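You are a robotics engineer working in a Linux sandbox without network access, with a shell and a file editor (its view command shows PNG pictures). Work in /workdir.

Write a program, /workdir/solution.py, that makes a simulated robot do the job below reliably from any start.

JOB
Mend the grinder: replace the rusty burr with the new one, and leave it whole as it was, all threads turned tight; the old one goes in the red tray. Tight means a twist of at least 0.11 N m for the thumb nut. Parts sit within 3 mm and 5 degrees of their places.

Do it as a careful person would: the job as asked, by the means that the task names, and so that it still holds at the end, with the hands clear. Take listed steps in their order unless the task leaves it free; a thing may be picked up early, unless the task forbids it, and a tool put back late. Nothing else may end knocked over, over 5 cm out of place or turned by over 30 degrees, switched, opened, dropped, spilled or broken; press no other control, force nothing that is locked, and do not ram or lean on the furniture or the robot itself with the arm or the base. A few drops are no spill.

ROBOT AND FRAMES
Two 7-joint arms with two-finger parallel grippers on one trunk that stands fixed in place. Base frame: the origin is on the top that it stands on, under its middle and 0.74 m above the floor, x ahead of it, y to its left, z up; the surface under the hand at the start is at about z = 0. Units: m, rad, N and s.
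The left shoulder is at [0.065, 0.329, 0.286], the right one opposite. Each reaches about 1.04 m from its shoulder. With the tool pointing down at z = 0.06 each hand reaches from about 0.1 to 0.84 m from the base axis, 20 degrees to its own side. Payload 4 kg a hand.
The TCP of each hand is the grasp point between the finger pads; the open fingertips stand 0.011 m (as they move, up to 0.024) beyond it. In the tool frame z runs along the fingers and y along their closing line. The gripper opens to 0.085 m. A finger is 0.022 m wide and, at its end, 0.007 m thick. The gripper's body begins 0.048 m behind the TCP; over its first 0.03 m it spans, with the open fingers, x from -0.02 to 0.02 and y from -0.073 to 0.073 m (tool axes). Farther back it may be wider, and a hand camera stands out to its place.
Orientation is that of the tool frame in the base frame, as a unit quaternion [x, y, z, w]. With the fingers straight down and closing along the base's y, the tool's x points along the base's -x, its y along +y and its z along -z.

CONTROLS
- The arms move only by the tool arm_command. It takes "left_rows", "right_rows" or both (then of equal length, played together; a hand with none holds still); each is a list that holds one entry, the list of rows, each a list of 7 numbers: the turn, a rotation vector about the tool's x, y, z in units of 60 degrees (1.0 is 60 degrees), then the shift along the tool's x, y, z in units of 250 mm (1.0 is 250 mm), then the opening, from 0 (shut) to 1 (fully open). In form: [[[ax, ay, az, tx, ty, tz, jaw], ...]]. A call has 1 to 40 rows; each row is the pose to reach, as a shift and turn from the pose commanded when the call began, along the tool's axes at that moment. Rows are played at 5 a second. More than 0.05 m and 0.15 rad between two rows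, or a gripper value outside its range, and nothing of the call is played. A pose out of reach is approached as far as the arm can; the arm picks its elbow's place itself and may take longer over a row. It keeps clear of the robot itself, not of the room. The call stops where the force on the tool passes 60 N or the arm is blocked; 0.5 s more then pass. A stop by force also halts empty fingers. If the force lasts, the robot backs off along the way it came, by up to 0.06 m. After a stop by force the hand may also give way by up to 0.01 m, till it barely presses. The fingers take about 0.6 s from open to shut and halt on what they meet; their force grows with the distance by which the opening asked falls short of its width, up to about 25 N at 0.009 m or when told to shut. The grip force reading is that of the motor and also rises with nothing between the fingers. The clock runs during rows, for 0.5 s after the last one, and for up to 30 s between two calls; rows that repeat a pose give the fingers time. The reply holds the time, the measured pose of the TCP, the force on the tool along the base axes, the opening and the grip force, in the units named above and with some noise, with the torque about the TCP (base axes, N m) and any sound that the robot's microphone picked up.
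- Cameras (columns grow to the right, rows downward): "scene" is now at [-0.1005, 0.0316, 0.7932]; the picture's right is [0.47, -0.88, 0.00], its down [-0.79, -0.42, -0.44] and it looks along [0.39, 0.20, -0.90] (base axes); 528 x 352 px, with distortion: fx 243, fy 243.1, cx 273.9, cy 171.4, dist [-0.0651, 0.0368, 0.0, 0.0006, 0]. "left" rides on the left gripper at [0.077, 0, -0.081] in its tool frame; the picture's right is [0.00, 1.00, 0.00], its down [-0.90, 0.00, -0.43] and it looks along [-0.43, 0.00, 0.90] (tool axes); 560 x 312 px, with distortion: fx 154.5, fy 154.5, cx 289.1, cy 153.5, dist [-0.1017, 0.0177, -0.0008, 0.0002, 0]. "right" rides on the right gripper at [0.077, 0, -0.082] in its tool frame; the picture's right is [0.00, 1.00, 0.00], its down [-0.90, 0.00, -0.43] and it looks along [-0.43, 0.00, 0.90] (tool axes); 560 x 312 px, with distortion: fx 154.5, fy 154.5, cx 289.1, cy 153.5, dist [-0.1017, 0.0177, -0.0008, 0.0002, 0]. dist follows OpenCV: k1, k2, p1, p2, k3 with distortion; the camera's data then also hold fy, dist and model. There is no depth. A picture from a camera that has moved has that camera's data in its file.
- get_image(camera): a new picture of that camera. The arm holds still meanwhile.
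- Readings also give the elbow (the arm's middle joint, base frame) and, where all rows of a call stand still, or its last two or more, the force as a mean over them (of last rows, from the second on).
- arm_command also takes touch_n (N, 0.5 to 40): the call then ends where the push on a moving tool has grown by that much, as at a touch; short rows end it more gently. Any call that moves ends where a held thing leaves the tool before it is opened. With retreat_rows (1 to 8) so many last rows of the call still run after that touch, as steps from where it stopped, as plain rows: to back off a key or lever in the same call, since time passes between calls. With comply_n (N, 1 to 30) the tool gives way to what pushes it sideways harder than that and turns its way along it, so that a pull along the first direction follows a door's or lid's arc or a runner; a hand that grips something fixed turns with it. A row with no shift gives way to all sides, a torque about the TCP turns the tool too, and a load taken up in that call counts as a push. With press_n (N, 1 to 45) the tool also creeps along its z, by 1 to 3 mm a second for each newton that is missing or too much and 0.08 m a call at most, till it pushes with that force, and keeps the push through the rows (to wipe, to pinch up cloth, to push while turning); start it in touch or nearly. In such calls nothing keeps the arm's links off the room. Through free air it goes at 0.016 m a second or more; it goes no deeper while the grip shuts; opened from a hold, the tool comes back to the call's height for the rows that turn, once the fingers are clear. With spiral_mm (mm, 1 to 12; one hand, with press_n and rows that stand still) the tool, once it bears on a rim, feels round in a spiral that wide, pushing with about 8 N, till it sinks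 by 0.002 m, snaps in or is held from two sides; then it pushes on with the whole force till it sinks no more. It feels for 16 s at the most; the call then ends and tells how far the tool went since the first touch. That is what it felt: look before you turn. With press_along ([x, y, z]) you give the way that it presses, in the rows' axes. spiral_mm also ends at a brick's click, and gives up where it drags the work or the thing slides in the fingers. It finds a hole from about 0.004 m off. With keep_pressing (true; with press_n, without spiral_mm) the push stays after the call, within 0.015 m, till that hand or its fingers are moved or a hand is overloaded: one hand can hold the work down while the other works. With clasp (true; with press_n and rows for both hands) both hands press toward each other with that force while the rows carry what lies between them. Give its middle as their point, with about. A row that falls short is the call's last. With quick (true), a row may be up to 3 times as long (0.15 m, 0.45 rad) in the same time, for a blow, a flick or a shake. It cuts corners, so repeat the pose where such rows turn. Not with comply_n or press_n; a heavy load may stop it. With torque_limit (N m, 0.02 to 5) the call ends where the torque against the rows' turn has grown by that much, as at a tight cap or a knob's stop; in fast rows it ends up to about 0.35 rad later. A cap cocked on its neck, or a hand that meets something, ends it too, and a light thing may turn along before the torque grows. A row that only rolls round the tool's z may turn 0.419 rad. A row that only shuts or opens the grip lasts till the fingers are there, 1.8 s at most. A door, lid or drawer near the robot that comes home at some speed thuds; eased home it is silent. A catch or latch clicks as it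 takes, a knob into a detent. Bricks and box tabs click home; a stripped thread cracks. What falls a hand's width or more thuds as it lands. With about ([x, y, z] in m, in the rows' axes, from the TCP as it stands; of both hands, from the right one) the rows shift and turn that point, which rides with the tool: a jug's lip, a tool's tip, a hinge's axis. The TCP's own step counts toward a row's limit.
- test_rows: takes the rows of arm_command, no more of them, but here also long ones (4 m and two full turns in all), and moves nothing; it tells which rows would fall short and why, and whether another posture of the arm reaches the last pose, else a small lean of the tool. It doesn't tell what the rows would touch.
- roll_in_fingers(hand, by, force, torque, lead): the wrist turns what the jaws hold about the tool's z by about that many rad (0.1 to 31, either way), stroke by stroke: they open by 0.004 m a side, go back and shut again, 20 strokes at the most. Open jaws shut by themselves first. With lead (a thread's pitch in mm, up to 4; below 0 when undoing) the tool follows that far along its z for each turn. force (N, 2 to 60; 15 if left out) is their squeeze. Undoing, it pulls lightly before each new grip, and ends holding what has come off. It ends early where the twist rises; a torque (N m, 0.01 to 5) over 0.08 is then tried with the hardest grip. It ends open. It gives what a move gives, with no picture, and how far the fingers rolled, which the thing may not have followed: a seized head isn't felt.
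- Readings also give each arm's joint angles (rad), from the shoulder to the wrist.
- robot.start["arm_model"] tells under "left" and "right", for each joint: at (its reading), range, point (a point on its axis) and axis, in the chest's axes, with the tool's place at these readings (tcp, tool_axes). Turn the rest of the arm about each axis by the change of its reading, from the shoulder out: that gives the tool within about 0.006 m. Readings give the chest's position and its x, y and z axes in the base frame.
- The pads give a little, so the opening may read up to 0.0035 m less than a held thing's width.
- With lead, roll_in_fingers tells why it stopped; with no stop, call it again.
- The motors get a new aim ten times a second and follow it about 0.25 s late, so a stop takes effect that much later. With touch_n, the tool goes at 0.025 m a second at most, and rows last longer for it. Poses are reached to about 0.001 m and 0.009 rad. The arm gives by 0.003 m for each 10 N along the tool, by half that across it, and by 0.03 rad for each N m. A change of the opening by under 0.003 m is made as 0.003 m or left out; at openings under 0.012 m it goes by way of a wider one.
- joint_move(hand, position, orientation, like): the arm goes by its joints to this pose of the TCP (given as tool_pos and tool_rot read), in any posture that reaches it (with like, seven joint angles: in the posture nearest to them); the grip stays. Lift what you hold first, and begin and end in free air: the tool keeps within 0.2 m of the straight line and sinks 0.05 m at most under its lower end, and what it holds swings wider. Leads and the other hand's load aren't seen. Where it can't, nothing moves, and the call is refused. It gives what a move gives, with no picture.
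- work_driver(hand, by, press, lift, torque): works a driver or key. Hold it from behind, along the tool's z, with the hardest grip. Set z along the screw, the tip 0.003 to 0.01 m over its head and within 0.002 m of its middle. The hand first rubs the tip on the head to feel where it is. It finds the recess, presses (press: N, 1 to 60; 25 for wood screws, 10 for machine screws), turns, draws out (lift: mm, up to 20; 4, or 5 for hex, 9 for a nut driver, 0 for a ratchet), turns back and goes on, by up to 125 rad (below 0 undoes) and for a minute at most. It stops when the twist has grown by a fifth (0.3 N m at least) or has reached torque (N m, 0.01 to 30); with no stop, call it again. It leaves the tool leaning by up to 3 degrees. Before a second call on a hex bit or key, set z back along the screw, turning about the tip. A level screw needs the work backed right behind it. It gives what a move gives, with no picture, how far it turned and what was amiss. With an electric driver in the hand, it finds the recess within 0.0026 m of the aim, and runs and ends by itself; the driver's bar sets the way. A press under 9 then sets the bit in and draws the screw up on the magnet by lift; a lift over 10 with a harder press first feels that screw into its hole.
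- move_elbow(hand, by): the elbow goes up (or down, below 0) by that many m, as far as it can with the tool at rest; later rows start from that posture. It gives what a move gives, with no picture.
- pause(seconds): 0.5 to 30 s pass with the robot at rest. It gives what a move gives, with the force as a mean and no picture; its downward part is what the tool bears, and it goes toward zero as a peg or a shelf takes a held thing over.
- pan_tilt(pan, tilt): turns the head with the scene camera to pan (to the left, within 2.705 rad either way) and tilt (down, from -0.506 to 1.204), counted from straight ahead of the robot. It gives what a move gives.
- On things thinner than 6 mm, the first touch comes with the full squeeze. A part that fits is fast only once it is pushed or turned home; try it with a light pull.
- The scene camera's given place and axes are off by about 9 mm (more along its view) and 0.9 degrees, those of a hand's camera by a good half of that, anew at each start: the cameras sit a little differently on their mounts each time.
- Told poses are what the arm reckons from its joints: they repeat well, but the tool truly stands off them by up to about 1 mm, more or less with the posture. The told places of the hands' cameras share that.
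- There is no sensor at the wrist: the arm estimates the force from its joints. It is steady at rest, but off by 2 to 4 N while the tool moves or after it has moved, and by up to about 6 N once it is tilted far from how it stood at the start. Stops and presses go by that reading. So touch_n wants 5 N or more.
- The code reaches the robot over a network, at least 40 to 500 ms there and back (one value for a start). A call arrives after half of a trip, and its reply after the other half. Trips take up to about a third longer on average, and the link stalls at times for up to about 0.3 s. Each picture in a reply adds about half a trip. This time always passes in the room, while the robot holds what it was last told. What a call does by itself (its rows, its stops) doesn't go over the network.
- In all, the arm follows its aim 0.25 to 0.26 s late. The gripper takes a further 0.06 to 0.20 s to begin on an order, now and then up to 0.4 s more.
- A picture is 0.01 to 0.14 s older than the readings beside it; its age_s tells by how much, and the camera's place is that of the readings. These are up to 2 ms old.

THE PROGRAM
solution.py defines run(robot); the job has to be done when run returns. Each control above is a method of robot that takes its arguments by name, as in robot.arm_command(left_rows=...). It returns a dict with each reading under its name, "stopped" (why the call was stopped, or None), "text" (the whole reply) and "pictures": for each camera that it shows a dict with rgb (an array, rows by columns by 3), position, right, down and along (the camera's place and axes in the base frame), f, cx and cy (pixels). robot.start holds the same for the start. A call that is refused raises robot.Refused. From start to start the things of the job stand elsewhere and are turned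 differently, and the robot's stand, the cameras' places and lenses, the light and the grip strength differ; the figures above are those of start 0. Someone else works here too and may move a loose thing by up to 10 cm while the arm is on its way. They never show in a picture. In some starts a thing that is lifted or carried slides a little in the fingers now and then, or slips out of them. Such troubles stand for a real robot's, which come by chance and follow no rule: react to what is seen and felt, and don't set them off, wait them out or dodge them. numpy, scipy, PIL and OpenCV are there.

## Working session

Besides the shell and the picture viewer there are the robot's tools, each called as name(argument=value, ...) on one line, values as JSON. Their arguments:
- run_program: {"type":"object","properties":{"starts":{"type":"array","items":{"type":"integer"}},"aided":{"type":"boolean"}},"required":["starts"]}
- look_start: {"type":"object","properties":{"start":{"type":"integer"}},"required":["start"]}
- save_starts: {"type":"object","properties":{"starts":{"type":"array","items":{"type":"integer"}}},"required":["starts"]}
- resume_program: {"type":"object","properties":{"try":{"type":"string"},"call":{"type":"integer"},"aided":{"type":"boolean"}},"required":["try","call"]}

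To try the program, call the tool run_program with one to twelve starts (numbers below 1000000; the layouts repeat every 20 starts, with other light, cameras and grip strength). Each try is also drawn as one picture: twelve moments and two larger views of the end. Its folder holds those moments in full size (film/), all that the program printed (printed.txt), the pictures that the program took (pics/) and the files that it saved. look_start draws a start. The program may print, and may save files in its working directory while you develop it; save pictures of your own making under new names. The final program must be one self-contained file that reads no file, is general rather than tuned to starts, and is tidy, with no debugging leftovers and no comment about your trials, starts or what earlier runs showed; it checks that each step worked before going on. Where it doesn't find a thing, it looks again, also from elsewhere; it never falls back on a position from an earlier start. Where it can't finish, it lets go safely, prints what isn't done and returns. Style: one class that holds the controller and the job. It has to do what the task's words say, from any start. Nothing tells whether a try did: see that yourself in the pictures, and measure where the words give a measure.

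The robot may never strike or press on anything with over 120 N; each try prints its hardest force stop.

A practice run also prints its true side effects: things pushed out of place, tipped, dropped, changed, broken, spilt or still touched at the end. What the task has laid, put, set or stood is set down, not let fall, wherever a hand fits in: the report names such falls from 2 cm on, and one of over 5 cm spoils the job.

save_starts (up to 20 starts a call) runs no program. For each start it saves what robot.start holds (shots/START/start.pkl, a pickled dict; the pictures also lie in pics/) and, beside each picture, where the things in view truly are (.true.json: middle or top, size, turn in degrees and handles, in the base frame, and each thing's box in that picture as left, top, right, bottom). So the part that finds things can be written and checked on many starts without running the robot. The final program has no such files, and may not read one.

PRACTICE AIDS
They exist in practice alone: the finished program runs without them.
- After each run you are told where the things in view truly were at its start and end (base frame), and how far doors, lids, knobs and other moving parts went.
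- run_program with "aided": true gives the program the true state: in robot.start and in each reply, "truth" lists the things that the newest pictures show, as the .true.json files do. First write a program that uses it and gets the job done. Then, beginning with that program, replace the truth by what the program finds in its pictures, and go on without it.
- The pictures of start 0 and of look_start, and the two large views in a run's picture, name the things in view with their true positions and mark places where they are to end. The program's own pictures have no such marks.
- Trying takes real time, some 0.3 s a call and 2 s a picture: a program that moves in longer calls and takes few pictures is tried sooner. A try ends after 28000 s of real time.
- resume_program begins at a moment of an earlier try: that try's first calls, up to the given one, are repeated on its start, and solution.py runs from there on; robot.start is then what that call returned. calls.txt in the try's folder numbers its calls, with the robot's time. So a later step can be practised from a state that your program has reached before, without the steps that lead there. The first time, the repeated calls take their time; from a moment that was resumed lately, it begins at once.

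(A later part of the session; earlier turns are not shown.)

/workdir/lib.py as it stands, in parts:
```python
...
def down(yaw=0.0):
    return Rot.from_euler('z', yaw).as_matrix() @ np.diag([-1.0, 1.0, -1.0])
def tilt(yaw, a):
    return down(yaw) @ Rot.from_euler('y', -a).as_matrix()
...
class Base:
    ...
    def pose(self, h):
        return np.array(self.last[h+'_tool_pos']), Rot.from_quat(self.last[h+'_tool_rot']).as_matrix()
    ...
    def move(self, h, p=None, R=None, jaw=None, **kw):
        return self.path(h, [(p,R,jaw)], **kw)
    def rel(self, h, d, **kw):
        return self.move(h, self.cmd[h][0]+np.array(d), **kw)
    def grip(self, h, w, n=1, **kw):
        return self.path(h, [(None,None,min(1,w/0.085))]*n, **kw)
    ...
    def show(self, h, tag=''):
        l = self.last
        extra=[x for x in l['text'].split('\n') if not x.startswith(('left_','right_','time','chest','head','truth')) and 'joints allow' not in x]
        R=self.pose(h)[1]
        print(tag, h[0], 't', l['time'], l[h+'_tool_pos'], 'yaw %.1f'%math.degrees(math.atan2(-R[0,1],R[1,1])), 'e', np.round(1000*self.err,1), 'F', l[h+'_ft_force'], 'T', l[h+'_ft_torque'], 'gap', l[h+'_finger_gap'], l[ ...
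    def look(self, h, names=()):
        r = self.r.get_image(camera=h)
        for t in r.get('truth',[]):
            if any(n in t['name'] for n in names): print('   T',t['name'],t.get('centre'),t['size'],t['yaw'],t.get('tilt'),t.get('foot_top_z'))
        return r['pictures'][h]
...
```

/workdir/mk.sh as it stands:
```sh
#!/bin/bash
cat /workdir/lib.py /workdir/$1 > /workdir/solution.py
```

run_program(starts=[10], aided=true)

```text
start 10: the program ran to its end; ended at 188 s after 85 calls; force stops 0; side effects: none; picture: runs/008_start10/film.png
truly, at the start (base frame, m): coffee grinder middle [0.348, -0.088, 0.079], turned -114.0 degrees; grounds drawer middle [0.329, -0.08, 0.031], turned -114.0 degrees; new burr middle [0.309, -0.305, 0.022], turned 23.0 degrees; mill hopper middle [0.348, -0.088, 0.097], turned -114.0 degrees; hopper cover middle [0.348, -0.088, 0.125], turned -114.0 degrees; mill crank middle [0.331, -0.127, 0.153], turned -114.0 degrees; thumb nut middle [0.348, -0.088, 0.157], turned -114.0 degrees; scrap tray top [0.326, 0.28, 0.004], turned -78.0 degrees; mill leaflet middle [0.608, -0.021, 0.133], turned -82.0 degrees; spares tray middle [0.309, -0.305, 0.006], turned -67.0 degrees; red tray middle [0.326, 0.28, 0.013], turned -78.0 degrees
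truly, at the end (base frame, m): coffee grinder middle [0.348, -0.088, 0.079], turned -114.0 degrees; grounds drawer middle [0.33, -0.08, 0.031], turned -114.0 degrees; new burr middle [0.309, -0.305, 0.022], turned 23.0 degrees; ring burr middle [0.348, -0.088, 0.074], turned -114.0 degrees; mill hopper middle [0.348, -0.088, 0.097], turned -114.0 degrees; hopper cover middle [0.211, -0.179, 0.012], turned -112.0 degrees; mill crank middle [0.424, -0.29, 0.017], turned -114.0 degrees; thumb nut middle [0.203, -0.08, 0.01], turned -42.0 degrees; rusty burr middle [0.348, -0.088, 0.08], turned -114.0 degrees; scrap tray top [0.326, 0.28, 0.004], turned -78.0 degrees; spares tray middle [0.309, -0.305, 0.006], turned -67.0 degrees; mill leaflet middle [0.608, -0.021, 0.133], turned -82.0 degrees; red tray middle [0.326, 0.28, 0.013], turned -78.0 degrees
6  1. ] F [-1.6, -0.4, -3.6] T [0.1, -0.09, 0.04] gap 0.0237 38.6   
   T coffee grinder [0.348, -0.088, 0.079] [0.132, 0.132, 0.159] -114.0 0 [0.0, 0.159]
   T mill hopper [0.348, -0.088, 0.097] [0.09, 0.09, 0.045] -114.0 0 [0.074, 0.119]
   T hopper cover [0.349, -0.088, 0.136] [0.091, 0.091, 0.023] -114.0 0 [0.125, 0.148]
 r t 165.7 [0.348, -0.0885, 0.2069] yaw -0.1 e [ 0.  -0.5  0.9] F [-0.3, 0.6, -3.1] T [-0.05, -0.24, 0.1] gap 0.0237 37.7   
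   T coffee grinder [0.348, -0.088, 0.079] [0.132, 0.132, 0.159] -114.0 0 [0.0, 0.159]
   T mill hopper [0.348, -0.088, 0.097] [0.09, 0.09, 0.045] -114.0 0 [0.074, 0.119]
   T hopper cover [0.348, -0.088, 0.181] [0.091, 0.091, 0.023] -114.0 0 [0.17, 0.193]
 r t 168.6 [0.2107, -0.1807, 0.2053] yaw -0.1 e [ 0.7 -0.7 -0.7] F [1.0, 1.1, -1.0] T [-0.27, 0.33, 0.06] gap 0.0237 37.9   
 r t 176.1 [0.2107, -0.1797, 0.0854] yaw -0.1 e [ 0.7  0.3 35.4] F [-0.8, 0.4, -0.8] T [0.05, -0.02, 0.11] gap 0.0237 38.3  ['right hand out of reach, approached as far as the arm can: row 4 (row 4: joint 4 at its end (1 is at the shoulder); short by 0.035 m and 0.0 rad)'] 
 r t 177.7 [0.2107, -0.1798, 0.0822] yaw -0.1 e [ 0.7  0.2 52.2] F [-0.2, 0.8, -1.1] T [-0.1, 0.07, 0.16] gap 0.0237 37.9  ['right hand out of reach, approached as far as the arm can: row 1 (row 1: joint 4 at its end (1 is at the shoulder); short by 0.024 m and 0.0 rad)'] 
 r t 179.1 [0.2108, -0.1797, 0.0822] yaw -0.1 e [0.1 0.1 0. ] F [-0.2, 0.4, 0.2] T [0.01, 0.05, 0.13] gap 0.0499 0.1   
 r t 180.2 [0.2114, -0.18, 0.1127] yaw -0.2 e [ 0.7 -0.2  0.5] F [-0.4, -0.2, -1.4] T [-0.04, -0.05, 0.08] gap 0.0499 0.1   
   T hopper cover [0.211, -0.179, 0.012] [0.091, 0.091, 0.023] -112.0 0 [0.0, 0.023]
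 r t 182.7 [0.211, -0.1791, 0.242] yaw -0.1 e [ 0.3  0.7 -0.2] F [-0.9, 0.2, -0.7] T [-0.17, 0.09, 0.0] gap 0.0499 0.1   
 r t 185.0 [0.4181, -0.0868, 0.1685] yaw -0.1 e [ 0.1  1.2 -1.5] F [-0.1, -0.3, -1.5] T [0.1, 0.1, 0.03] gap 0.0851 0.0   
   T new burr [0.309, -0.305, 0.022] [0.041, 0.041, 0.036] 23.0 0 [0.004, 0.04]
   T ring burr [0.348, -0.088, 0.074] [0.051, 0.051, 0.023] -114.0 0 [0.062, 0.085]
   T mill hopper [0.348, -0.088, 0.097] [0.09, 0.09, 0.045] -114.0 0 [0.074, 0.119]
   T hopper cover [0.211, -0.179, 0.012] [0.091, 0.091, 0.023] -112.0 0 [0.0, 0.023]
   T rusty burr [0.348, -0.088, 0.08] [0.041, 0.041, 0.036] -114.0 0 [0.062, 0.098]
 r t 186.8 [0.3479, -0.088, 0.1495] yaw -0.1 e [-0.1  0.  -0.5] F [-0.3, -0.3, -1.3] T [0.07, -0.05, 0.08] gap 0.0851 0.1
```

```bash
cd /workdir; cat runs/008*/printed.txt; ls runs/008*/pics/*.png | xargs -n1 basename | tr '\n' ' '
```

```text
 l t 2.6 [0.4199, 0.1004, 0.3] yaw -57.3 e [-0.1  0.4  0. ] F [-0.6, -0.9, 0.8] T [0.11, -0.15, 0.18] gap 0.0851 0.1   
 l t 6.0 [0.3695, 0.0395, 0.2042] yaw -98.4 e [1.5 2.5 4.2] F [-1.4, -0.2, 0.3] T [-0.01, -0.01, 0.07] gap 0.0851 0.2  ['left hand out of reach, approached as far as the arm can: row 8 (row 8: joint 6, 7 at its end (1 is at the shoulder); short by 0.005 m and 0.035 rad)'] 
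 l t 7.0 [0.3686, 0.0393, 0.201] yaw -98.4 e [ 2.6 27.3 91. ] F [-0.9, -0.2, 0.8] T [-0.02, -0.06, -0.05] gap 0.0851 0.0  ['left hand out of reach, approached as far as the arm can: row 1 (row 1: joint 6, 7 at its end (1 is at the shoulder); short by 0.029 m and 0.017 rad)'] 
 r t 9.7 [0.3474, -0.0876, 0.26] yaw -0.1 e [-0.6  0.4  0. ] F [0.2, -2.1, 0.2] T [0.28, 0.17, -0.01] gap 0.0384 0.1   
 r t 11.8 [0.3476, -0.0886, 0.1755] yaw -0.1 e [-0.4 -0.6  0.5] F [-0.7, 0.9, -2.0] T [-0.08, -0.08, 0.1] gap 0.0384 0.1   
roll j7 2.09 r t 13.2 [0.3475, -0.088, 0.1749] yaw 34.4 e [-0.5  0.  -0.1] F [-0.1, -0.6, -0.6] T [0.12, 0.09, -0.04] gap 0.0384 0.0   [2.904, -0.89, 1.567, 1.97, 0.929, 1.319, 2.091]
roll j7 -1.83 r t 18.3 [0.348, -0.0886, 0.1748] yaw 141.9 e [ 0.  -0.6 -0.2] F [-1.1, 0.2, -1.1] T [-0.08, 0.05, 0.12] gap 0.0384 0.0   [3.058, -0.483, 2.135, 1.965, 0.497, 0.963, -1.831]
roll j7 1.81 r t 23.9 [0.3469, -0.089, 0.1756] yaw 34.4 e [-1.1 -1.  -0.1] F [-5.5, -3.9, 1.0] T [0.09, 0.04, -0.03] gap 0.0259 37.9   [3.007, -1.278, 1.199, 1.963, 1.143, 1.782, 1.812]
roll j7 -1.83 r t 29.3 [0.3485, -0.088, 0.1755] yaw 142.1 e [ 0.5  0.  -0.2] F [-0.9, -0.3, -0.5] T [0.03, -0.04, -0.11] gap 0.0384 0.1   [3.056, -0.49, 2.124, 1.96, 0.503, 0.972, -1.834]
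roll j7 1.81 r t 34.7 [0.3469, -0.0892, 0.1765] yaw 34.6 e [-1.1 -1.2  0.1] F [-4.1, -3.2, -0.3] T [0.03, 0.4, 0.01] gap 0.0269 37.9   [3.009, -1.279, 1.194, 1.963, 1.145, 1.787, 1.812]
roll j7 -1.83 r t 40.1 [0.348, -0.0883, 0.176] yaw 142.2 e [ 0.  -0.3 -0.4] F [-0.6, -0.7, -1.3] T [0.08, -0.03, 0.05] gap 0.0381 0.1   [3.053, -0.487, 2.124, 1.962, 0.501, 0.972, -1.833]
roll j7 1.82 r t 45.4 [0.3474, -0.0887, 0.1775] yaw 34.7 e [-0.6 -0.7  0.4] F [-5.4, -3.4, -0.3] T [-0.04, -0.07, -0.05] gap 0.0264 37.8   [3.009, -1.274, 1.197, 1.958, 1.141, 1.785, 1.819]
roll j7 -1.83 r t 50.9 [0.3477, -0.0878, 0.1773] yaw 142.2 e [-0.3  0.2  0.2] F [0.3, -1.1, -1.4] T [0.16, 0.1, 0.0] gap 0.0384 0.1   [3.056, -0.485, 2.124, 1.957, 0.496, 0.979, -1.829]
roll j7 1.83 r t 56.3 [0.3474, -0.0886, 0.1783] yaw 34.4 e [-0.6 -0.6  0.5] F [-0.8, -2.1, 2.9] T [0.12, -0.14, 0.22] gap 0.0269 37.5   [2.997, -1.25, 1.216, 1.958, 1.131, 1.756, 1.827]
roll j7 -1.82 r t 61.3 [0.3479, -0.0887, 0.1777] yaw 142.1 e [-0.1 -0.7 -0.1] F [-0.8, -0.2, -0.4] T [0.1, -0.21, 0.05] gap 0.0387 0.2   [3.06, -0.478, 2.136, 1.958, 0.489, 0.974, -1.82]
roll j7 1.83 r t 66.7 [0.347, -0.089, 0.1785] yaw 34.7 e [-1. -1. -0.] F [-3.9, -1.6, -0.9] T [-0.15, 0.15, 0.03] gap 0.0269 37.7   [2.997, -1.25, 1.216, 1.958, 1.129, 1.756, 1.833]
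roll j7 -1.81 r t 72.3 [0.3483, -0.0882, 0.1789] yaw 142.2 e [ 0.3 -0.2  0.4] F [-0.9, 0.7, -1.3] T [-0.03, -0.1, 0.05] gap 0.0387 0.1   [3.061, -0.475, 2.138, 1.955, 0.483, 0.976, -1.813]
roll j7 1.83 r t 77.7 [0.3473, -0.0888, 0.1798] yaw 34.3 e [-0.7 -0.8  0.6] F [-2.6, -4.6, 2.5] T [0.0, 0.17, -0.05] gap 0.0264 38.0   [2.995, -1.246, 1.218, 1.955, 1.124, 1.754, 1.833]
roll j7 -1.81 r t 83.3 [0.3483, -0.0882, 0.1799] yaw 142.1 e [ 0.3 -0.2  0.7] F [0.1, 0.4, -1.2] T [-0.16, 0.06, -0.1] gap 0.0384 0.1   [3.061, -0.473, 2.14, 1.951, 0.48, 0.981, -1.815]
roll j7 1.83 r t 88.7 [0.3472, -0.089, 0.1804] yaw 34.4 e [-0.8 -1.   0.5] F [-4.5, -3.2, 3.3] T [-0.31, -0.06, 0.07] gap 0.0269 38.0   [2.997, -1.244, 1.216, 1.953, 1.124, 1.756, 1.834]
roll j7 -1.82 r t 94.2 [0.3482, -0.088, 0.1802] yaw 142.0 e [0.2 0.  0.3] F [-0.7, -0.1, 0.0] T [0.2, -0.11, 0.02] gap 0.0381 0.0   [3.061, -0.473, 2.138, 1.953, 0.482, 0.979, -1.817]
roll j7 1.84 r t 99.5 [0.3473, -0.0887, 0.181] yaw 34.7 e [-0.7 -0.7  0.4] F [-4.4, -3.2, 2.6] T [-0.18, -0.04, 0.05] gap 0.0259 37.8   [2.997, -1.244, 1.216, 1.951, 1.124, 1.758, 1.838]
roll j7 -1.81 r t 105.0 [0.3477, -0.0883, 0.1806] yaw 142.1 e [-0.3 -0.3 -0. ] F [-1.1, 0.0, -0.8] T [0.1, -0.06, 0.27] gap 0.0384 0.0   [3.063, -0.469, 2.142, 1.953, 0.476, 0.979, -1.81]
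roll j7 1.83 r t 110.4 [0.3473, -0.0885, 0.1814] yaw 34.6 e [-0.7 -0.5  0.1] F [-1.8, -2.2, -0.7] T [-0.09, -0.03, -0.02] gap 0.0269 38.3   [3.0, -1.25, 1.21, 1.953, 1.127, 1.765, 1.831]
   T coffee grinder [0.348, -0.088, 0.079] [0.132, 0.132, 0.159] -114.0 0 [0.0, 0.159]
   T thumb nut [0.348, -0.088, 0.164] [0.027, 0.027, 0.019] 0.0 0 [0.154, 0.173]
 r t 112.5 [0.3475, -0.0884, 0.1843] yaw 34.6 e [-0.5 -0.4 -0. ] F [-1.0, -0.3, -2.3] T [-0.18, 0.02, 0.11] gap 0.0269 37.7   
 r t 113.5 [0.3477, -0.0887, 0.2152] yaw 34.6 e [-0.3 -0.7  0.9] F [0.4, 0.3, -1.2] T [0.12, 0.12, -0.06] gap 0.0269 37.7   
 r t 115.3 [0.3478, -0.0887, 0.2143] yaw 0.2 e [-0.2 -0.7 -0. ] F [-0.6, 0.5, -1.1] T [-0.18, 0.01, 0.13] gap 0.0269 38.3   
   T coffee grinder [0.348, -0.088, 0.079] [0.132, 0.132, 0.159] -114.0 0 [0.0, 0.159]
   T mill crank [0.33, -0.128, 0.149] [0.109, 0.026, 0.034] -114.0 8 [0.124, 0.173]
   T thumb nut [0.349, -0.088, 0.196] [0.027, 0.027, 0.019] -34.0 0 [0.187, 0.206]
 r t 118.1 [0.1992, -0.0808, 0.21] yaw 0.3 e [-0.8 -0.8  0. ] F [0.0, -0.4, -1.3] T [-0.05, 0.22, -0.08] gap 0.0269 37.7   
 r t 119.5 [0.2015, -0.0809, 0.1665] yaw -0.2 e [  1.5  -0.9 126.5] F [-1.8, -0.4, -1.0] T [-0.02, -0.07, 0.16] gap 0.0269 37.4  ['right hand out of reach, approached as far as the arm can: row 2 (row 2: joint 1 at its end (1 is at the shoulder); short by 0.024 m and 0.017 rad)'] 
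 r t 120.5 [0.2021, -0.0807, 0.1649] yaw -0.2 e [  2.1  -0.7 144.9] F [-1.2, -0.4, -1.0] T [0.09, -0.02, -0.04] gap 0.0269 37.5  ['right hand out of reach, approached as far as the arm can: row 1 (row 1: joint 1 at its end (1 is at the shoulder); short by 0.035 m and 0.0 rad)'] 
 r t 121.9 [0.2022, -0.0806, 0.1649] yaw -0.2 e [0.1 0.1 0. ] F [-0.9, -0.5, -0.6] T [0.1, 0.02, -0.02] gap 0.0499 0.0  ['heard: thud'] 
 r t 122.9 [0.2013, -0.0806, 0.1953] yaw -0.1 e [-0.8  0.1  0.4] F [-0.1, -1.1, -0.6] T [0.09, 0.08, 0.08] gap 0.0499 0.1   
   T thumb nut [0.203, -0.08, 0.01] [0.027, 0.027, 0.019] -42.0 0 [0.0, 0.019]
 r t 125.0 [0.2019, -0.0809, 0.3447] yaw -0.2 e [-0.2 -0.2 -0.2] F [-1.6, -0.8, -1.6] T [0.17, -0.2, 0.07] gap 0.0499 0.1   
 r t 127.4 [0.3971, -0.0881, 0.2] yaw 0.0 e [-0.9 -0.1  0. ] F [1.0, 0.2, -0.7] T [0.01, 0.2, 0.1] gap 0.0429 0.0   
   T mill crank [0.33, -0.128, 0.149] [0.109, 0.026, 0.034] -114.0 8 [0.124, 0.173]
 r t 131.9 [0.3478, -0.0879, 0.2001] yaw -113.9 e [-0.2  0.1  0.1] F [1.0, -0.3, -1.1] T [-0.01, 0.06, 0.06] gap 0.0429 0.1   
 r t 132.9 [0.3468, -0.0876, 0.1621] yaw -113.7 e [-1.2  0.4  0.1] F [0.0, 1.1, -0.2] T [-0.04, 0.12, 0.07] gap 0.0429 0.2   
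   T mill crank [0.33, -0.128, 0.149] [0.109, 0.026, 0.034] -114.0 8 [0.124, 0.173]
 r t 135.3 [0.3471, -0.0878, 0.1625] yaw -113.7 e [-0.9  0.2  0.5] F [-0.2, 1.4, -0.6] T [-0.06, 0.09, 0.07] gap 0.0232 37.6   
   T mill crank [0.33, -0.128, 0.149] [0.109, 0.026, 0.034] -114.0 8 [0.124, 0.173]
 r t 137.4 [0.348, -0.0878, 0.1748] yaw -113.7 e [0.  0.2 0.8] F [-0.1, 0.1, -1.5] T [0.07, -0.04, -0.1] gap 0.0232 38.0   
   T coffee grinder [0.348, -0.088, 0.079] [0.132, 0.132, 0.159] -114.0 0 [0.0, 0.159]
   T mill crank [0.331, -0.129, 0.16] [0.109, 0.026, 0.034] -114.0 8 [0.136, 0.185]
 r t 140.0 [0.3478, -0.0874, 0.2046] yaw -113.7 e [-0.2  0.6  0.6] F [-0.2, -0.1, -2.0] T [0.03, 0.01, 0.07] gap 0.0232 37.8   
   T coffee grinder [0.348, -0.088, 0.079] [0.132, 0.132, 0.159] -114.0 0 [0.0, 0.159]
   T mill crank [0.33, -0.128, 0.19] [0.109, 0.026, 0.034] -114.0 8 [0.165, 0.215]
 r t 143.0 [0.4399, -0.2505, 0.1998] yaw -113.9 e [-0.1 -0.5 -0.2] F [-0.6, 0.1, -1.5] T [-0.04, -0.02, 0.01] gap 0.0232 37.6   
 r t 144.8 [0.4402, -0.2489, 0.05] yaw -113.9 e [0.2 1.1 0. ] F [-0.4, 1.0, -1.0] T [-0.07, -0.09, 0.01] gap 0.0232 38.2   
 r t 147.0 [0.4399, -0.2491, 0.0248] yaw -113.9 e [-0.1  0.9  2.8] F [0.0, 0.5, 0.6] T [-0.17, 0.23, 0.06] gap 0.0232 38.1 stopped in row 1 (right hand): the force on the tool changed by as much as was asked; the commanded pose now lies on the row's line, as far along as the tool got ["stopped in row 1 (right hand): the force on the tool changed by as much as was asked; the commanded pose now lies on the row's line, as far along as the tool got"] 
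   T mill crank [0.423, -0.289, 0.017] [0.109, 0.026, 0.034] -114.0 0 [0.0, 0.034]
 r t 148.9 [0.4408, -0.249, 0.0252] yaw -113.9 e [0.9 0.1 0.4] F [-0.4, 0.3, -0.4] T [-0.07, 0.09, 0.09] gap 0.0499 0.1   
 r t 149.9 [0.4401, -0.2491, 0.0552] yaw -113.9 e [0.2 0.  0.4] F [-0.6, 1.5, -1.2] T [-0.22, -0.11, 0.03] gap 0.0499 0.0   
   T mill crank [0.424, -0.29, 0.017] [0.109, 0.026, 0.034] -114.0 0 [0.0, 0.034]
 r t 152.0 [0.4397, -0.249, 0.2048] yaw -113.9 e [-0.2  0.1  0. ] F [-0.7, 0.4, -1.0] T [-0.1, 0.13, 0.04] gap 0.0499 0.0   
 r t 156.0 [0.3983, -0.0881, 0.1901] yaw 0.1 e [ 0.3 -0.1  0.1] F [0.5, -1.0, -1.3] T [0.24, 0.03, 0.17] gap 0.0419 0.0   
 r t 157.9 [0.3476, -0.0889, 0.1898] yaw -0.1 e [-0.4 -0.9 -0.2] F [-0.6, 1.5, -1.1] T [0.02, -0.12, -0.01] gap 0.0512 0.1   
 r t 159.1 [0.3478, -0.0884, 0.1493] yaw -0.1 e [-0.2 -0.4  0.3] F [-1.0, 0.5, -1.0] T [-0.12, -0.01, -0.01] gap 0.0512 0.1   
 r t 161.0 [0.3482, -0.0885, 0.1498] yaw -0.1 e [ 0.2 -0.5  0.8] F [-1.4, 0.4, -1.1] T [-0.18, -0.07, 0.0] gap 0.0237 38.3   
 r t 162.6 [0.3486, -0.0886, 0.162] yaw -0.1 e [ 0.6 -0.6  1. ] F [-1.6, -0.4, -3.6] T [0.1, -0.09, 0.04] gap 0.0237 38.6   
   T coffee grinder [0.348, -0.088, 0.079] [0.132, 0.132, 0.159] -114.0 0 [0.0, 0.159]
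   T mill hopper [0.348, -0.088, 0.097] [0.09, 0.09, 0.045] -114.0 0 [0.074, 0.119]
   T hopper cover [0.349, -0.088, 0.136] [0.091, 0.091, 0.023] -114.0 0 [0.125, 0.148]
 r t 165.7 [0.348, -0.0885, 0.2069] yaw -0.1 e [ 0.  -0.5  0.9] F [-0.3, 0.6, -3.1] T [-0.05, -0.24, 0.1] gap 0.0237 37.7   
   T coffee grinder [0.348, -0.088, 0.079] [0.132, 0.132, 0.159] -114.0 0 [0.0, 0.159]
   T mill hopper [0.348, -0.088, 0.097] [0.09, 0.09, 0.045] -114.0 0 [0.074, 0.119]
   T hopper cover [0.348, -0.088, 0.181] [0.091, 0.091, 0.023] -114.0 0 [0.17, 0.193]
 r t 168.6 [0.2107, -0.1807, 0.2053] yaw -0.1 e [ 0.7 -0.7 -0.7] F [1.0, 1.1, -1.0] T [-0.27, 0.33, 0.06] gap 0.0237 37.9   
 r t 176.1 [0.2107, -0.1797, 0.0854] yaw -0.1 e [ 0.7  0.3 35.4] F [-0.8, 0.4, -0.8] T [0.05, -0.02, 0.11] gap 0.0237 38.3  ['right hand out of reach, approached as far as the arm can: row 4 (row 4: joint 4 at its end (1 is at the shoulder); short by 0.035 m and 0.0 rad)'] 
 r t 177.7 [0.2107, -0.1798, 0.0822] yaw -0.1 e [ 0.7  0.2 52.2] F [-0.2, 0.8, -1.1] T [-0.1, 0.07, 0.16] gap 0.0237 37.9  ['right hand out of reach, approached as far as the arm can: row 1 (row 1: joint 4 at its end (1 is at the shoulder); short by 0.024 m and 0.0 rad)'] 
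 r t 179.1 [0.2108, -0.1797, 0.0822] yaw -0.1 e [0.1 0.1 0. ] F [-0.2, 0.4, 0.2] T [0.01, 0.05, 0.13] gap 0.0499 0.1   
 r t 180.2 [0.2114, -0.18, 0.1127] yaw -0.2 e [ 0.7 -0.2  0.5] F [-0.4, -0.2, -1.4] T [-0.04, -0.05, 0.08] gap 0.0499 0.1   
   T hopper cover [0.211, -0.179, 0.012] [0.091, 0.091, 0.023] -112.0 0 [0.0, 0.023]
 r t 182.7 [0.211, -0.1791, 0.242] yaw -0.1 e [ 0.3  0.7 -0.2] F [-0.9, 0.2, -0.7] T [-0.17, 0.09, 0.0] gap 0.0499 0.1   
 r t 185.0 [0.4181, -0.0868, 0.1685] yaw -0.1 e [ 0.1  1.2 -1.5] F [-0.1, -0.3, -1.5] T [0.1, 0.1, 0.03] gap 0.0851 0.0   
   T new burr [0.309, -0.305, 0.022] [0.041, 0.041, 0.036] 23.0 0 [0.004, 0.04]
   T ring burr [0.348, -0.088, 0.074] [0.051, 0.051, 0.023] -114.0 0 [0.062, 0.085]
   T mill hopper [0.348, -0.088, 0.097] [0.09, 0.09, 0.045] -114.0 0 [0.074, 0.119]
   T hopper cover [0.211, -0.179, 0.012] [0.091, 0.091, 0.023] -112.0 0 [0.0, 0.023]
   T rusty burr [0.348, -0.088, 0.08] [0.041, 0.041, 0.036] -114.0 0 [0.062, 0.098]
 r t 186.8 [0.3479, -0.088, 0.1495] yaw -0.1 e [-0.1  0.  -0.5] F [-0.3, -0.3, -1.3] T [0.07, -0.05, 0.08] gap 0.0851 0.1   
000_left.png 000_right.png 000_scene.png 005_left.png 007_right.png 046_right.png 048_left.png 052_right.png 053_left.png 060_right.png 064_right.png 068_right.png 070_right.png 072_right.png 073_left.png 076_right.png 077_left.png 081_right.png 085_right.png 088_right.png 092_right.png 095_right.png 096_left.png 098_right.png 099_left.png 107_right.png 110_right.png 113_right.png 114_left.png 
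```

```bash
cd /workdir && cat > crop.py <<'E'
import sys,cv2,numpy as np
# crop.py out cols scale  file:cx:cy:w:h ...  (rotated 180)
out,cols,sc=sys.argv[1],int(sys.argv[2]),float(sys.argv[3])
ims=[]
for a in sys.argv[4:]:
    f,*r=a.split(':'); cx,cy,w,h=map(int,r) if r else (289,170,240,200)
    im=cv2.imread(f); im=cv2.copyMakeBorder(im,300,300,300,300,cv2.BORDER_CONSTANT)
    im=im[300+cy-h//2:300+cy+h//2,300+cx-w//2:300+cx+w//2][::-1,::-1]
    im=(255*(im/255.)**0.7).astype(np.uint8)
    im=cv2.resize(im,None,fx=sc,fy=sc,interpolation=cv2.INTER_CUBIC)
    cv2.putText(im,f.split('/')[-1],(4,14),0,0.5,(0,255,255),1)
    ims.append(im)
H=max(i.shape[0] for i in ims);W=max(i.shape[1] for i in ims)
M=np.zeros((-(-len(ims)//cols)*H,cols*W,3),np.uint8)
for k,i in enumerate(ims): M[(k//cols)*H:(k//cols)*H+i.shape[0],(k%cols)*W:(k%cols)*W+i.shape[1]]=i
cv2.imwrite(out,M)
E
P=runs/008_start10/pics; python3 crop.py pics/m.png 3 3.3 $P/052_right.png:289:160:180:160 $P/064_right.png:270:110:180:160 $P/068_right.png:289:170:180:160 $P/076_right.png:289:170:180:160 $P/085_right.png:289:170:180:160 $P/088_right.png:289:110:180:160 $P/098_right.png:289:170:180:160 $P/110_right.png:289:90:180:160 $P/113_right.png:289:160:180:160
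```

```text
(no output)
```

View /workdir/pics/m.png

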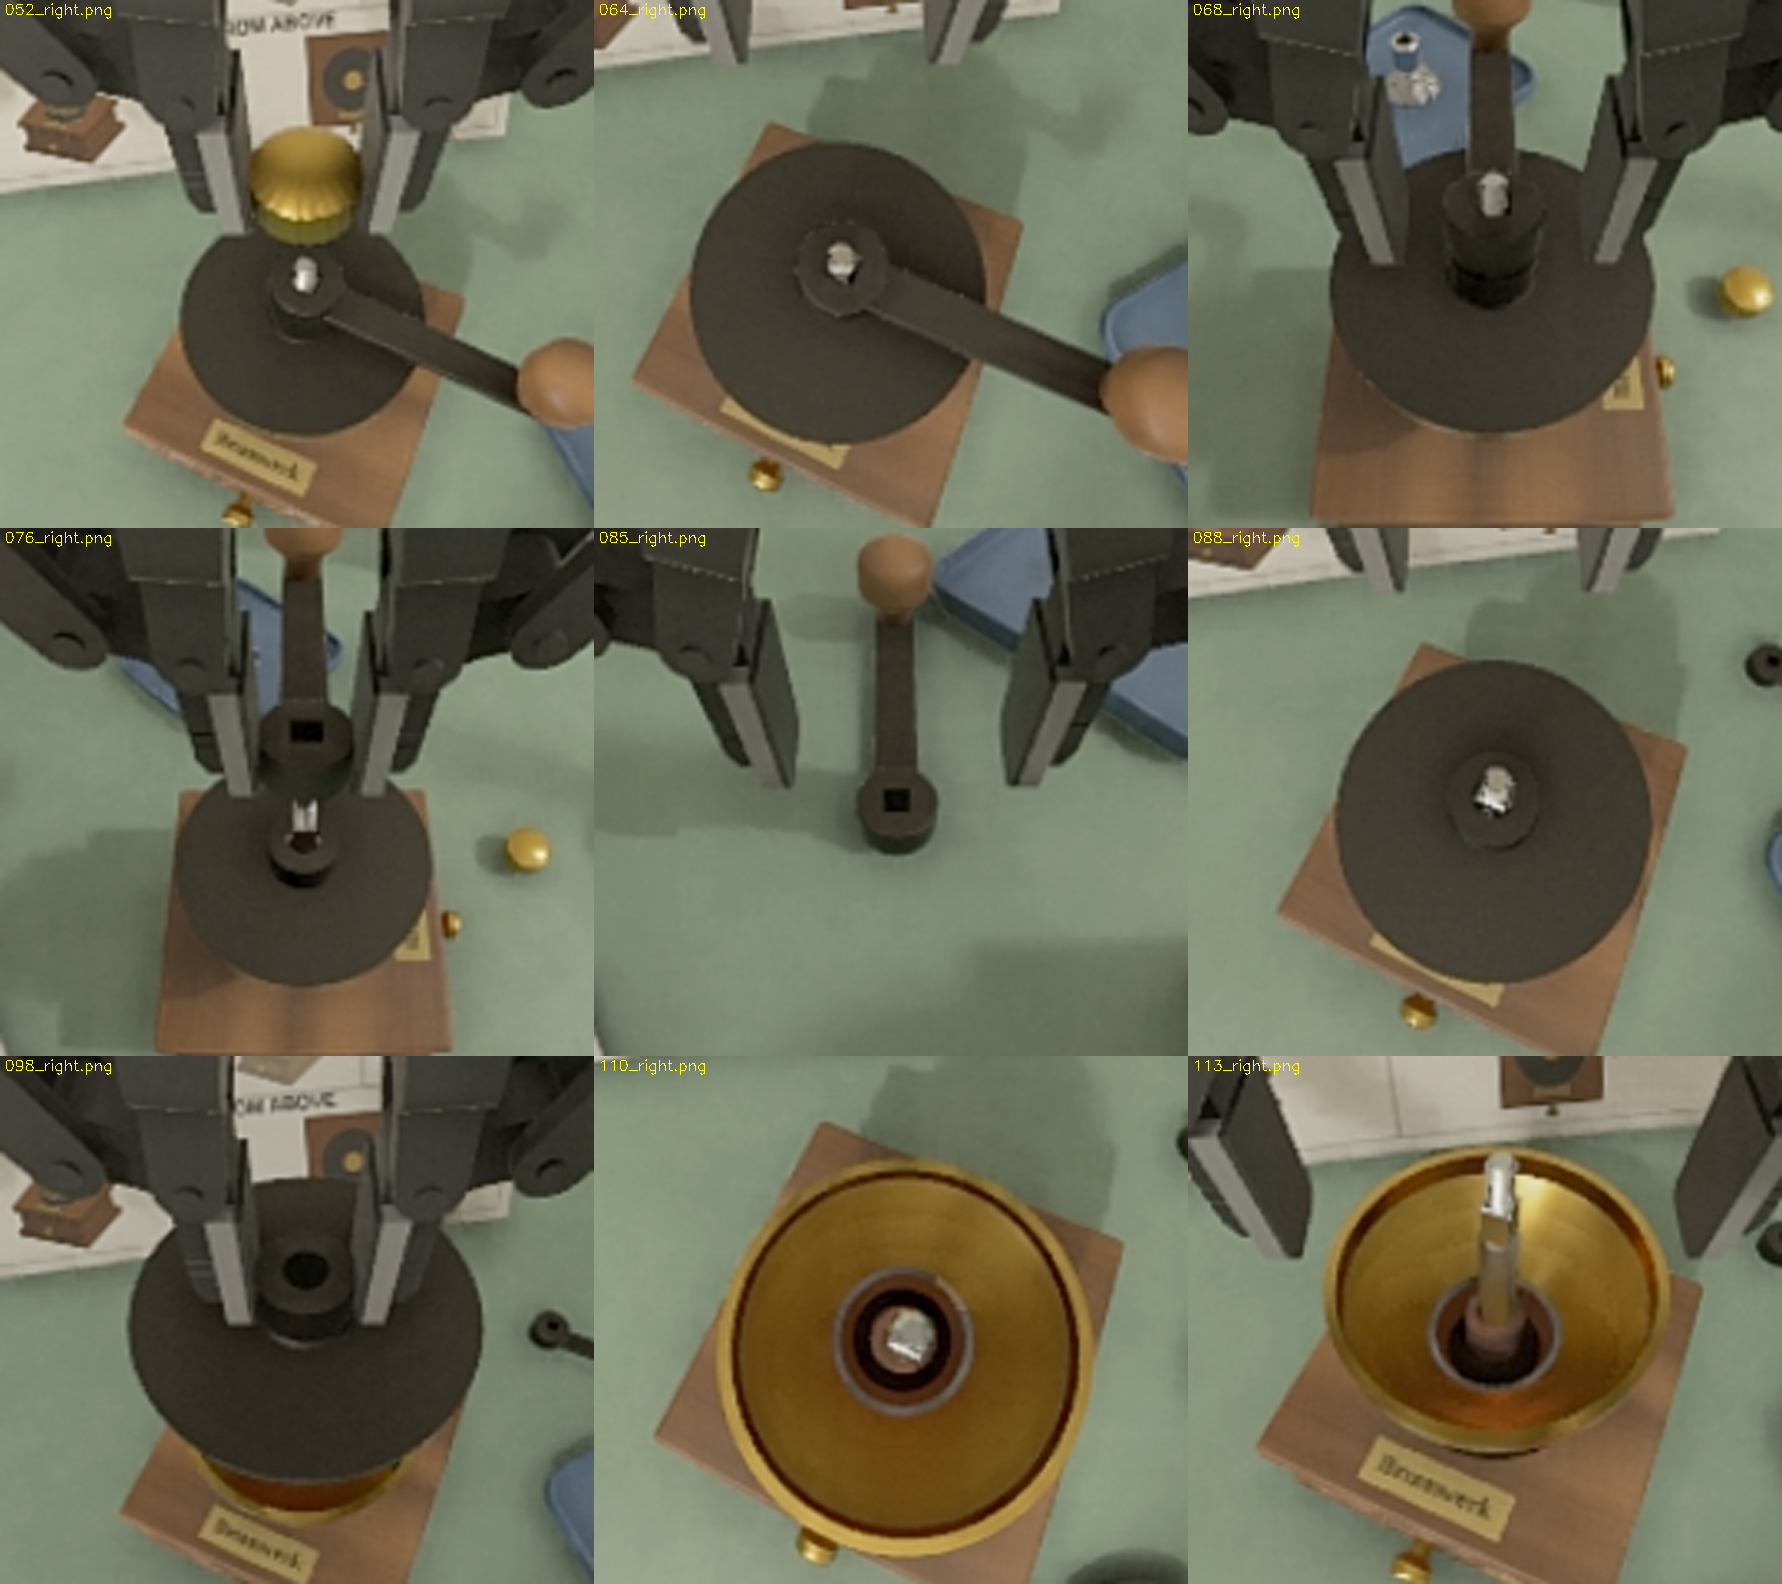

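```bash
cd /workdir && cat >> lib.py <<'E'
    def jm(self, h, p, R, like=None):
        kw = {'like':like} if like is not None else {}
        try:
            self.last = self.r.joint_move(hand=h, position=[float(x) for x in p], orientation=[float(x) for x in Rot.from_matrix(R).as_quat()], **kw)
        except self.r.Refused as e:
            print('REFUSED', e); return
        self.cmd[h]=(np.array(p),R); self.err=self.pose(h)[0]-self.cmd[h][0]
        self.show(h,'jm roll')
E
sed -i "s/l\['stopped'\] or '', extra or ''/'STOP' if l['stopped'] else '', [e[:130] for e in extra] or ''/" lib.py
cat > e7.py <<'E'

def run(robot):
    b = Base(robot)
    h='right'
    g = np.array([0.348,-0.088,0.0]); gy=math.radians(-114)
    b.move(h,g+[0,0,0.15],down(0),0.055/0.085)
    b.jm('left',[0.36,0.03,0.15],tilt(-1.65,0.9))
    b.look('left')
    b.move(h,g+[0,0,0.133])
    b.look(h)
    for w in (0.062,0.066,0.070,0.074,0.085):
        b.grip(h,w,2)
    b.look(h,['hopper','grinder'])
    b.rel(h,[0,0,0.012],step=0.004)
    b.look(h,['hopper','grinder','burr']); b.look('left')
    b.rel(h,[0,0,0.08],step=0.02)
    b.look(h,['hopper','grinder','burr']); b.look('left')
E
./mk.sh e7.py
```

```text
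(no output)
```

resume_program(try="runs/008_start10", call=85, aided=true)

```text
start 10: the program ran to its end; ended at 213 s after 17 calls; force stops 0; side effects: none; picture: runs/009_start10/film.png
truly, at the start (base frame, m): coffee grinder middle [0.348, -0.088, 0.079], turned -114.0 degrees; grounds drawer middle [0.329, -0.08, 0.031], turned -114.0 degrees; new burr middle [0.309, -0.305, 0.022], turned 23.0 degrees; mill hopper middle [0.348, -0.088, 0.097], turned -114.0 degrees; hopper cover middle [0.348, -0.088, 0.125], turned -114.0 degrees; mill crank middle [0.331, -0.127, 0.153], turned -114.0 degrees; thumb nut middle [0.348, -0.088, 0.157], turned -114.0 degrees; scrap tray top [0.326, 0.28, 0.004], turned -78.0 degrees; mill leaflet middle [0.608, -0.021, 0.133], turned -82.0 degrees; spares tray middle [0.309, -0.305, 0.006], turned -67.0 degrees; red tray middle [0.326, 0.28, 0.013], turned -78.0 degrees
truly, at the end (base frame, m): coffee grinder middle [0.348, -0.088, 0.079], turned -114.0 degrees; grounds drawer middle [0.33, -0.08, 0.031], turned -114.0 degrees; new burr middle [0.309, -0.305, 0.022], turned 23.0 degrees; ring burr middle [0.348, -0.088, 0.074], turned -114.0 degrees; mill hopper middle [0.348, -0.089, 0.097], turned -114.0 degrees; hopper cover middle [0.211, -0.179, 0.012], turned -112.0 degrees; mill crank middle [0.424, -0.29, 0.017], turned -114.0 degrees; thumb nut middle [0.203, -0.08, 0.01], turned -42.0 degrees; rusty burr middle [0.348, -0.088, 0.08], turned -114.0 degrees; scrap tray top [0.326, 0.28, 0.004], turned -78.0 degrees; mill leaflet middle [0.608, -0.021, 0.133], turned -82.0 degrees; red tray middle [0.326, 0.28, 0.013], turned -78.0 degrees; spares tray middle [0.309,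 -0.305, 0.006], turned -67.0 degrees
-1.1, -0.2, -2.3] T [0.01, -0.17, 0.14] gap 0.0552 0.2   
jm roll l t 197.9 [0.3602, 0.0302, 0.15] yaw -94.5 e [0.2 0.2 0. ] F [0.4, -1.0, -0.6] T [-0.06, 0.05, -0.33] gap 0.0851 0.0   [-0.445, 0.792, -0.901, 2.231, 2.121, -0.344, 2.388]
 r t 199.4 [0.3477, -0.0875, 0.1328] yaw 0.5 e [-0.3  0.5 -0.2] F [-0.8, 1.2, -0.1] T [-0.29, -0.07, 0.18] gap 0.0552 0.0   
 r t 201.3 [0.3477, -0.0876, 0.1329] yaw 0.5 e [-0.3  0.4 -0.1] F [-0.9, 1.1, -0.4] T [-0.28, -0.07, 0.17] gap 0.0621 0.1   
 r t 202.7 [0.3477, -0.0876, 0.1329] yaw 0.5 e [-0.3  0.4 -0.1] F [-1.2, 1.1, -0.4] T [-0.28, -0.14, 0.18] gap 0.0659 0.0   
 r t 204.2 [0.3476, -0.0876, 0.1324] yaw 0.5 e [-0.4  0.4 -0.6] F [-0.7, 1.1, -1.2] T [-0.25, -0.05, 0.16] gap 0.0696 0.1   
 r t 205.6 [0.3477, -0.0877, 0.1329] yaw 0.5 e [-0.3  0.3 -0.1] F [-0.6, 1.1, -1.2] T [-0.22, -0.14, 0.16] gap 0.0752 0.1   
 r t 207.1 [0.3477, -0.0877, 0.1329] yaw 0.5 e [-0.3  0.3 -0.1] F [-0.8, 1.1, -0.1] T [-0.24, -0.14, 0.17] gap 0.0851 0.1   
   T coffee grinder [0.348, -0.088, 0.079] [0.132, 0.132, 0.159] -114.0 0 [0.0, 0.159]
   T mill hopper [0.348, -0.089, 0.097] [0.09, 0.09, 0.045] -114.0 0 [0.074, 0.119]
   T hopper cover [0.211, -0.179, 0.012] [0.091, 0.091, 0.023] -112.0 0 [0.0, 0.023]
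 r t 209.2 [0.3478, -0.0883, 0.1457] yaw 0.5 e [-0.2 -0.3  0.7] F [0.5, 1.9, -2.3] T [-0.34, 0.14, -0.03] gap 0.0851 0.0   
   T coffee grinder [0.348, -0.088, 0.079] [0.132, 0.132, 0.159] -114.0 0 [0.0, 0.159]
   T new burr [0.309, -0.305, 0.022] [0.041, 0.041, 0.036] 23.0 0 [0.004, 0.04]
   T ring burr [0.348, -0.088, 0.074] [0.051, 0.051, 0.023] -114.0 0 [0.062, 0.085]
   T mill hopper [0.348, -0.089, 0.097] [0.09, 0.09, 0.045] -114.0 0 [0.074, 0.119]
   T hopper cover [0.211, -0.179, 0.012] [0.091, 0.091, 0.023] -112.0 0 [0.0, 0.023]
   T rusty burr [0.348, -0.088, 0.08] [0.041, 0.041, 0.036] -114.0 0 [0.062, 0.098]
 r t 212.0 [0.3481, -0.0875, 0.2249] yaw 0.5 e [ 0.1  0.5 -0.1] F [0.6, -0.4, -1.5] T [-0.05, 0.18, 0.01] gap 0.0851 0.0   
   T coffee grinder [0.348, -0.088, 0.079] [0.132, 0.132, 0.159] -114.0 0 [0.0, 0.159]
   T new burr [0.309, -0.305, 0.022] [0.041, 0.041, 0.036] 23.0 0 [0.004, 0.04]
   T ring burr [0.348, -0.088, 0.074] [0.051, 0.051, 0.023] -114.0 0 [0.062, 0.085]
   T mill hopper [0.348, -0.089, 0.097] [0.09, 0.09, 0.045] -114.0 0 [0.074, 0.119]
   T hopper cover [0.211, -0.179, 0.012] [0.091, 0.091, 0.023] -112.0 0 [0.0, 0.023]
   T rusty burr [0.348, -0.088, 0.08] [0.041, 0.041, 0.036] -114.0 0 [0.062, 0.098]
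```

```bash
cd /workdir; head -12 runs/009*/printed.txt; ls runs/009*/pics/*.png | xargs -n1 basename | tr '\n' ' '
```

```text
 r t 189.3 [0.3478, -0.0874, 0.15] yaw -0.1 e [-0.2  0.6  0. ] F [-1.1, -0.2, -2.3] T [0.01, -0.17, 0.14] gap 0.0552 0.2   
jm roll l t 197.9 [0.3602, 0.0302, 0.15] yaw -94.5 e [0.2 0.2 0. ] F [0.4, -1.0, -0.6] T [-0.06, 0.05, -0.33] gap 0.0851 0.0   [-0.445, 0.792, -0.901, 2.231, 2.121, -0.344, 2.388]
 r t 199.4 [0.3477, -0.0875, 0.1328] yaw 0.5 e [-0.3  0.5 -0.2] F [-0.8, 1.2, -0.1] T [-0.29, -0.07, 0.18] gap 0.0552 0.0   
 r t 201.3 [0.3477, -0.0876, 0.1329] yaw 0.5 e [-0.3  0.4 -0.1] F [-0.9, 1.1, -0.4] T [-0.28, -0.07, 0.17] gap 0.0621 0.1   
 r t 202.7 [0.3477, -0.0876, 0.1329] yaw 0.5 e [-0.3  0.4 -0.1] F [-1.2, 1.1, -0.4] T [-0.28, -0.14, 0.18] gap 0.0659 0.0   
 r t 204.2 [0.3476, -0.0876, 0.1324] yaw 0.5 e [-0.4  0.4 -0.6] F [-0.7, 1.1, -1.2] T [-0.25, -0.05, 0.16] gap 0.0696 0.1   
 r t 205.6 [0.3477, -0.0877, 0.1329] yaw 0.5 e [-0.3  0.3 -0.1] F [-0.6, 1.1, -1.2] T [-0.22, -0.14, 0.16] gap 0.0752 0.1   
 r t 207.1 [0.3477, -0.0877, 0.1329] yaw 0.5 e [-0.3  0.3 -0.1] F [-0.8, 1.1, -0.1] T [-0.24, -0.14, 0.17] gap 0.0851 0.1   
   T coffee grinder [0.348, -0.088, 0.079] [0.132, 0.132, 0.159] -114.0 0 [0.0, 0.159]
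   T mill hopper [0.348, -0.089, 0.097] [0.09, 0.09, 0.045] -114.0 0 [0.074, 0.119]
   T hopper cover [0.211, -0.179, 0.012] [0.091, 0.091, 0.023] -112.0 0 [0.0, 0.023]
 r t 209.2 [0.3478, -0.0883, 0.1457] yaw 0.5 e [-0.2 -0.3  0.7] F [0.5, 1.9, -2.3] T [-0.34, 0.14, -0.03] gap 0.0851 0.0   
115_left.png 119_left.png 121_right.png 127_right.png 130_right.png 131_left.png 133_right.png 134_left.png 
```

```bash
cd /workdir; P=runs/009_start10/pics; python3 crop.py pics/m.png 2 4 $P/121_right.png:289:170:200:160 $P/127_right.png:289:170:200:160 $P/119_left.png:289:150:200:160 $P/134_left.png:289:150:200:160
```

```text
(no output)
```

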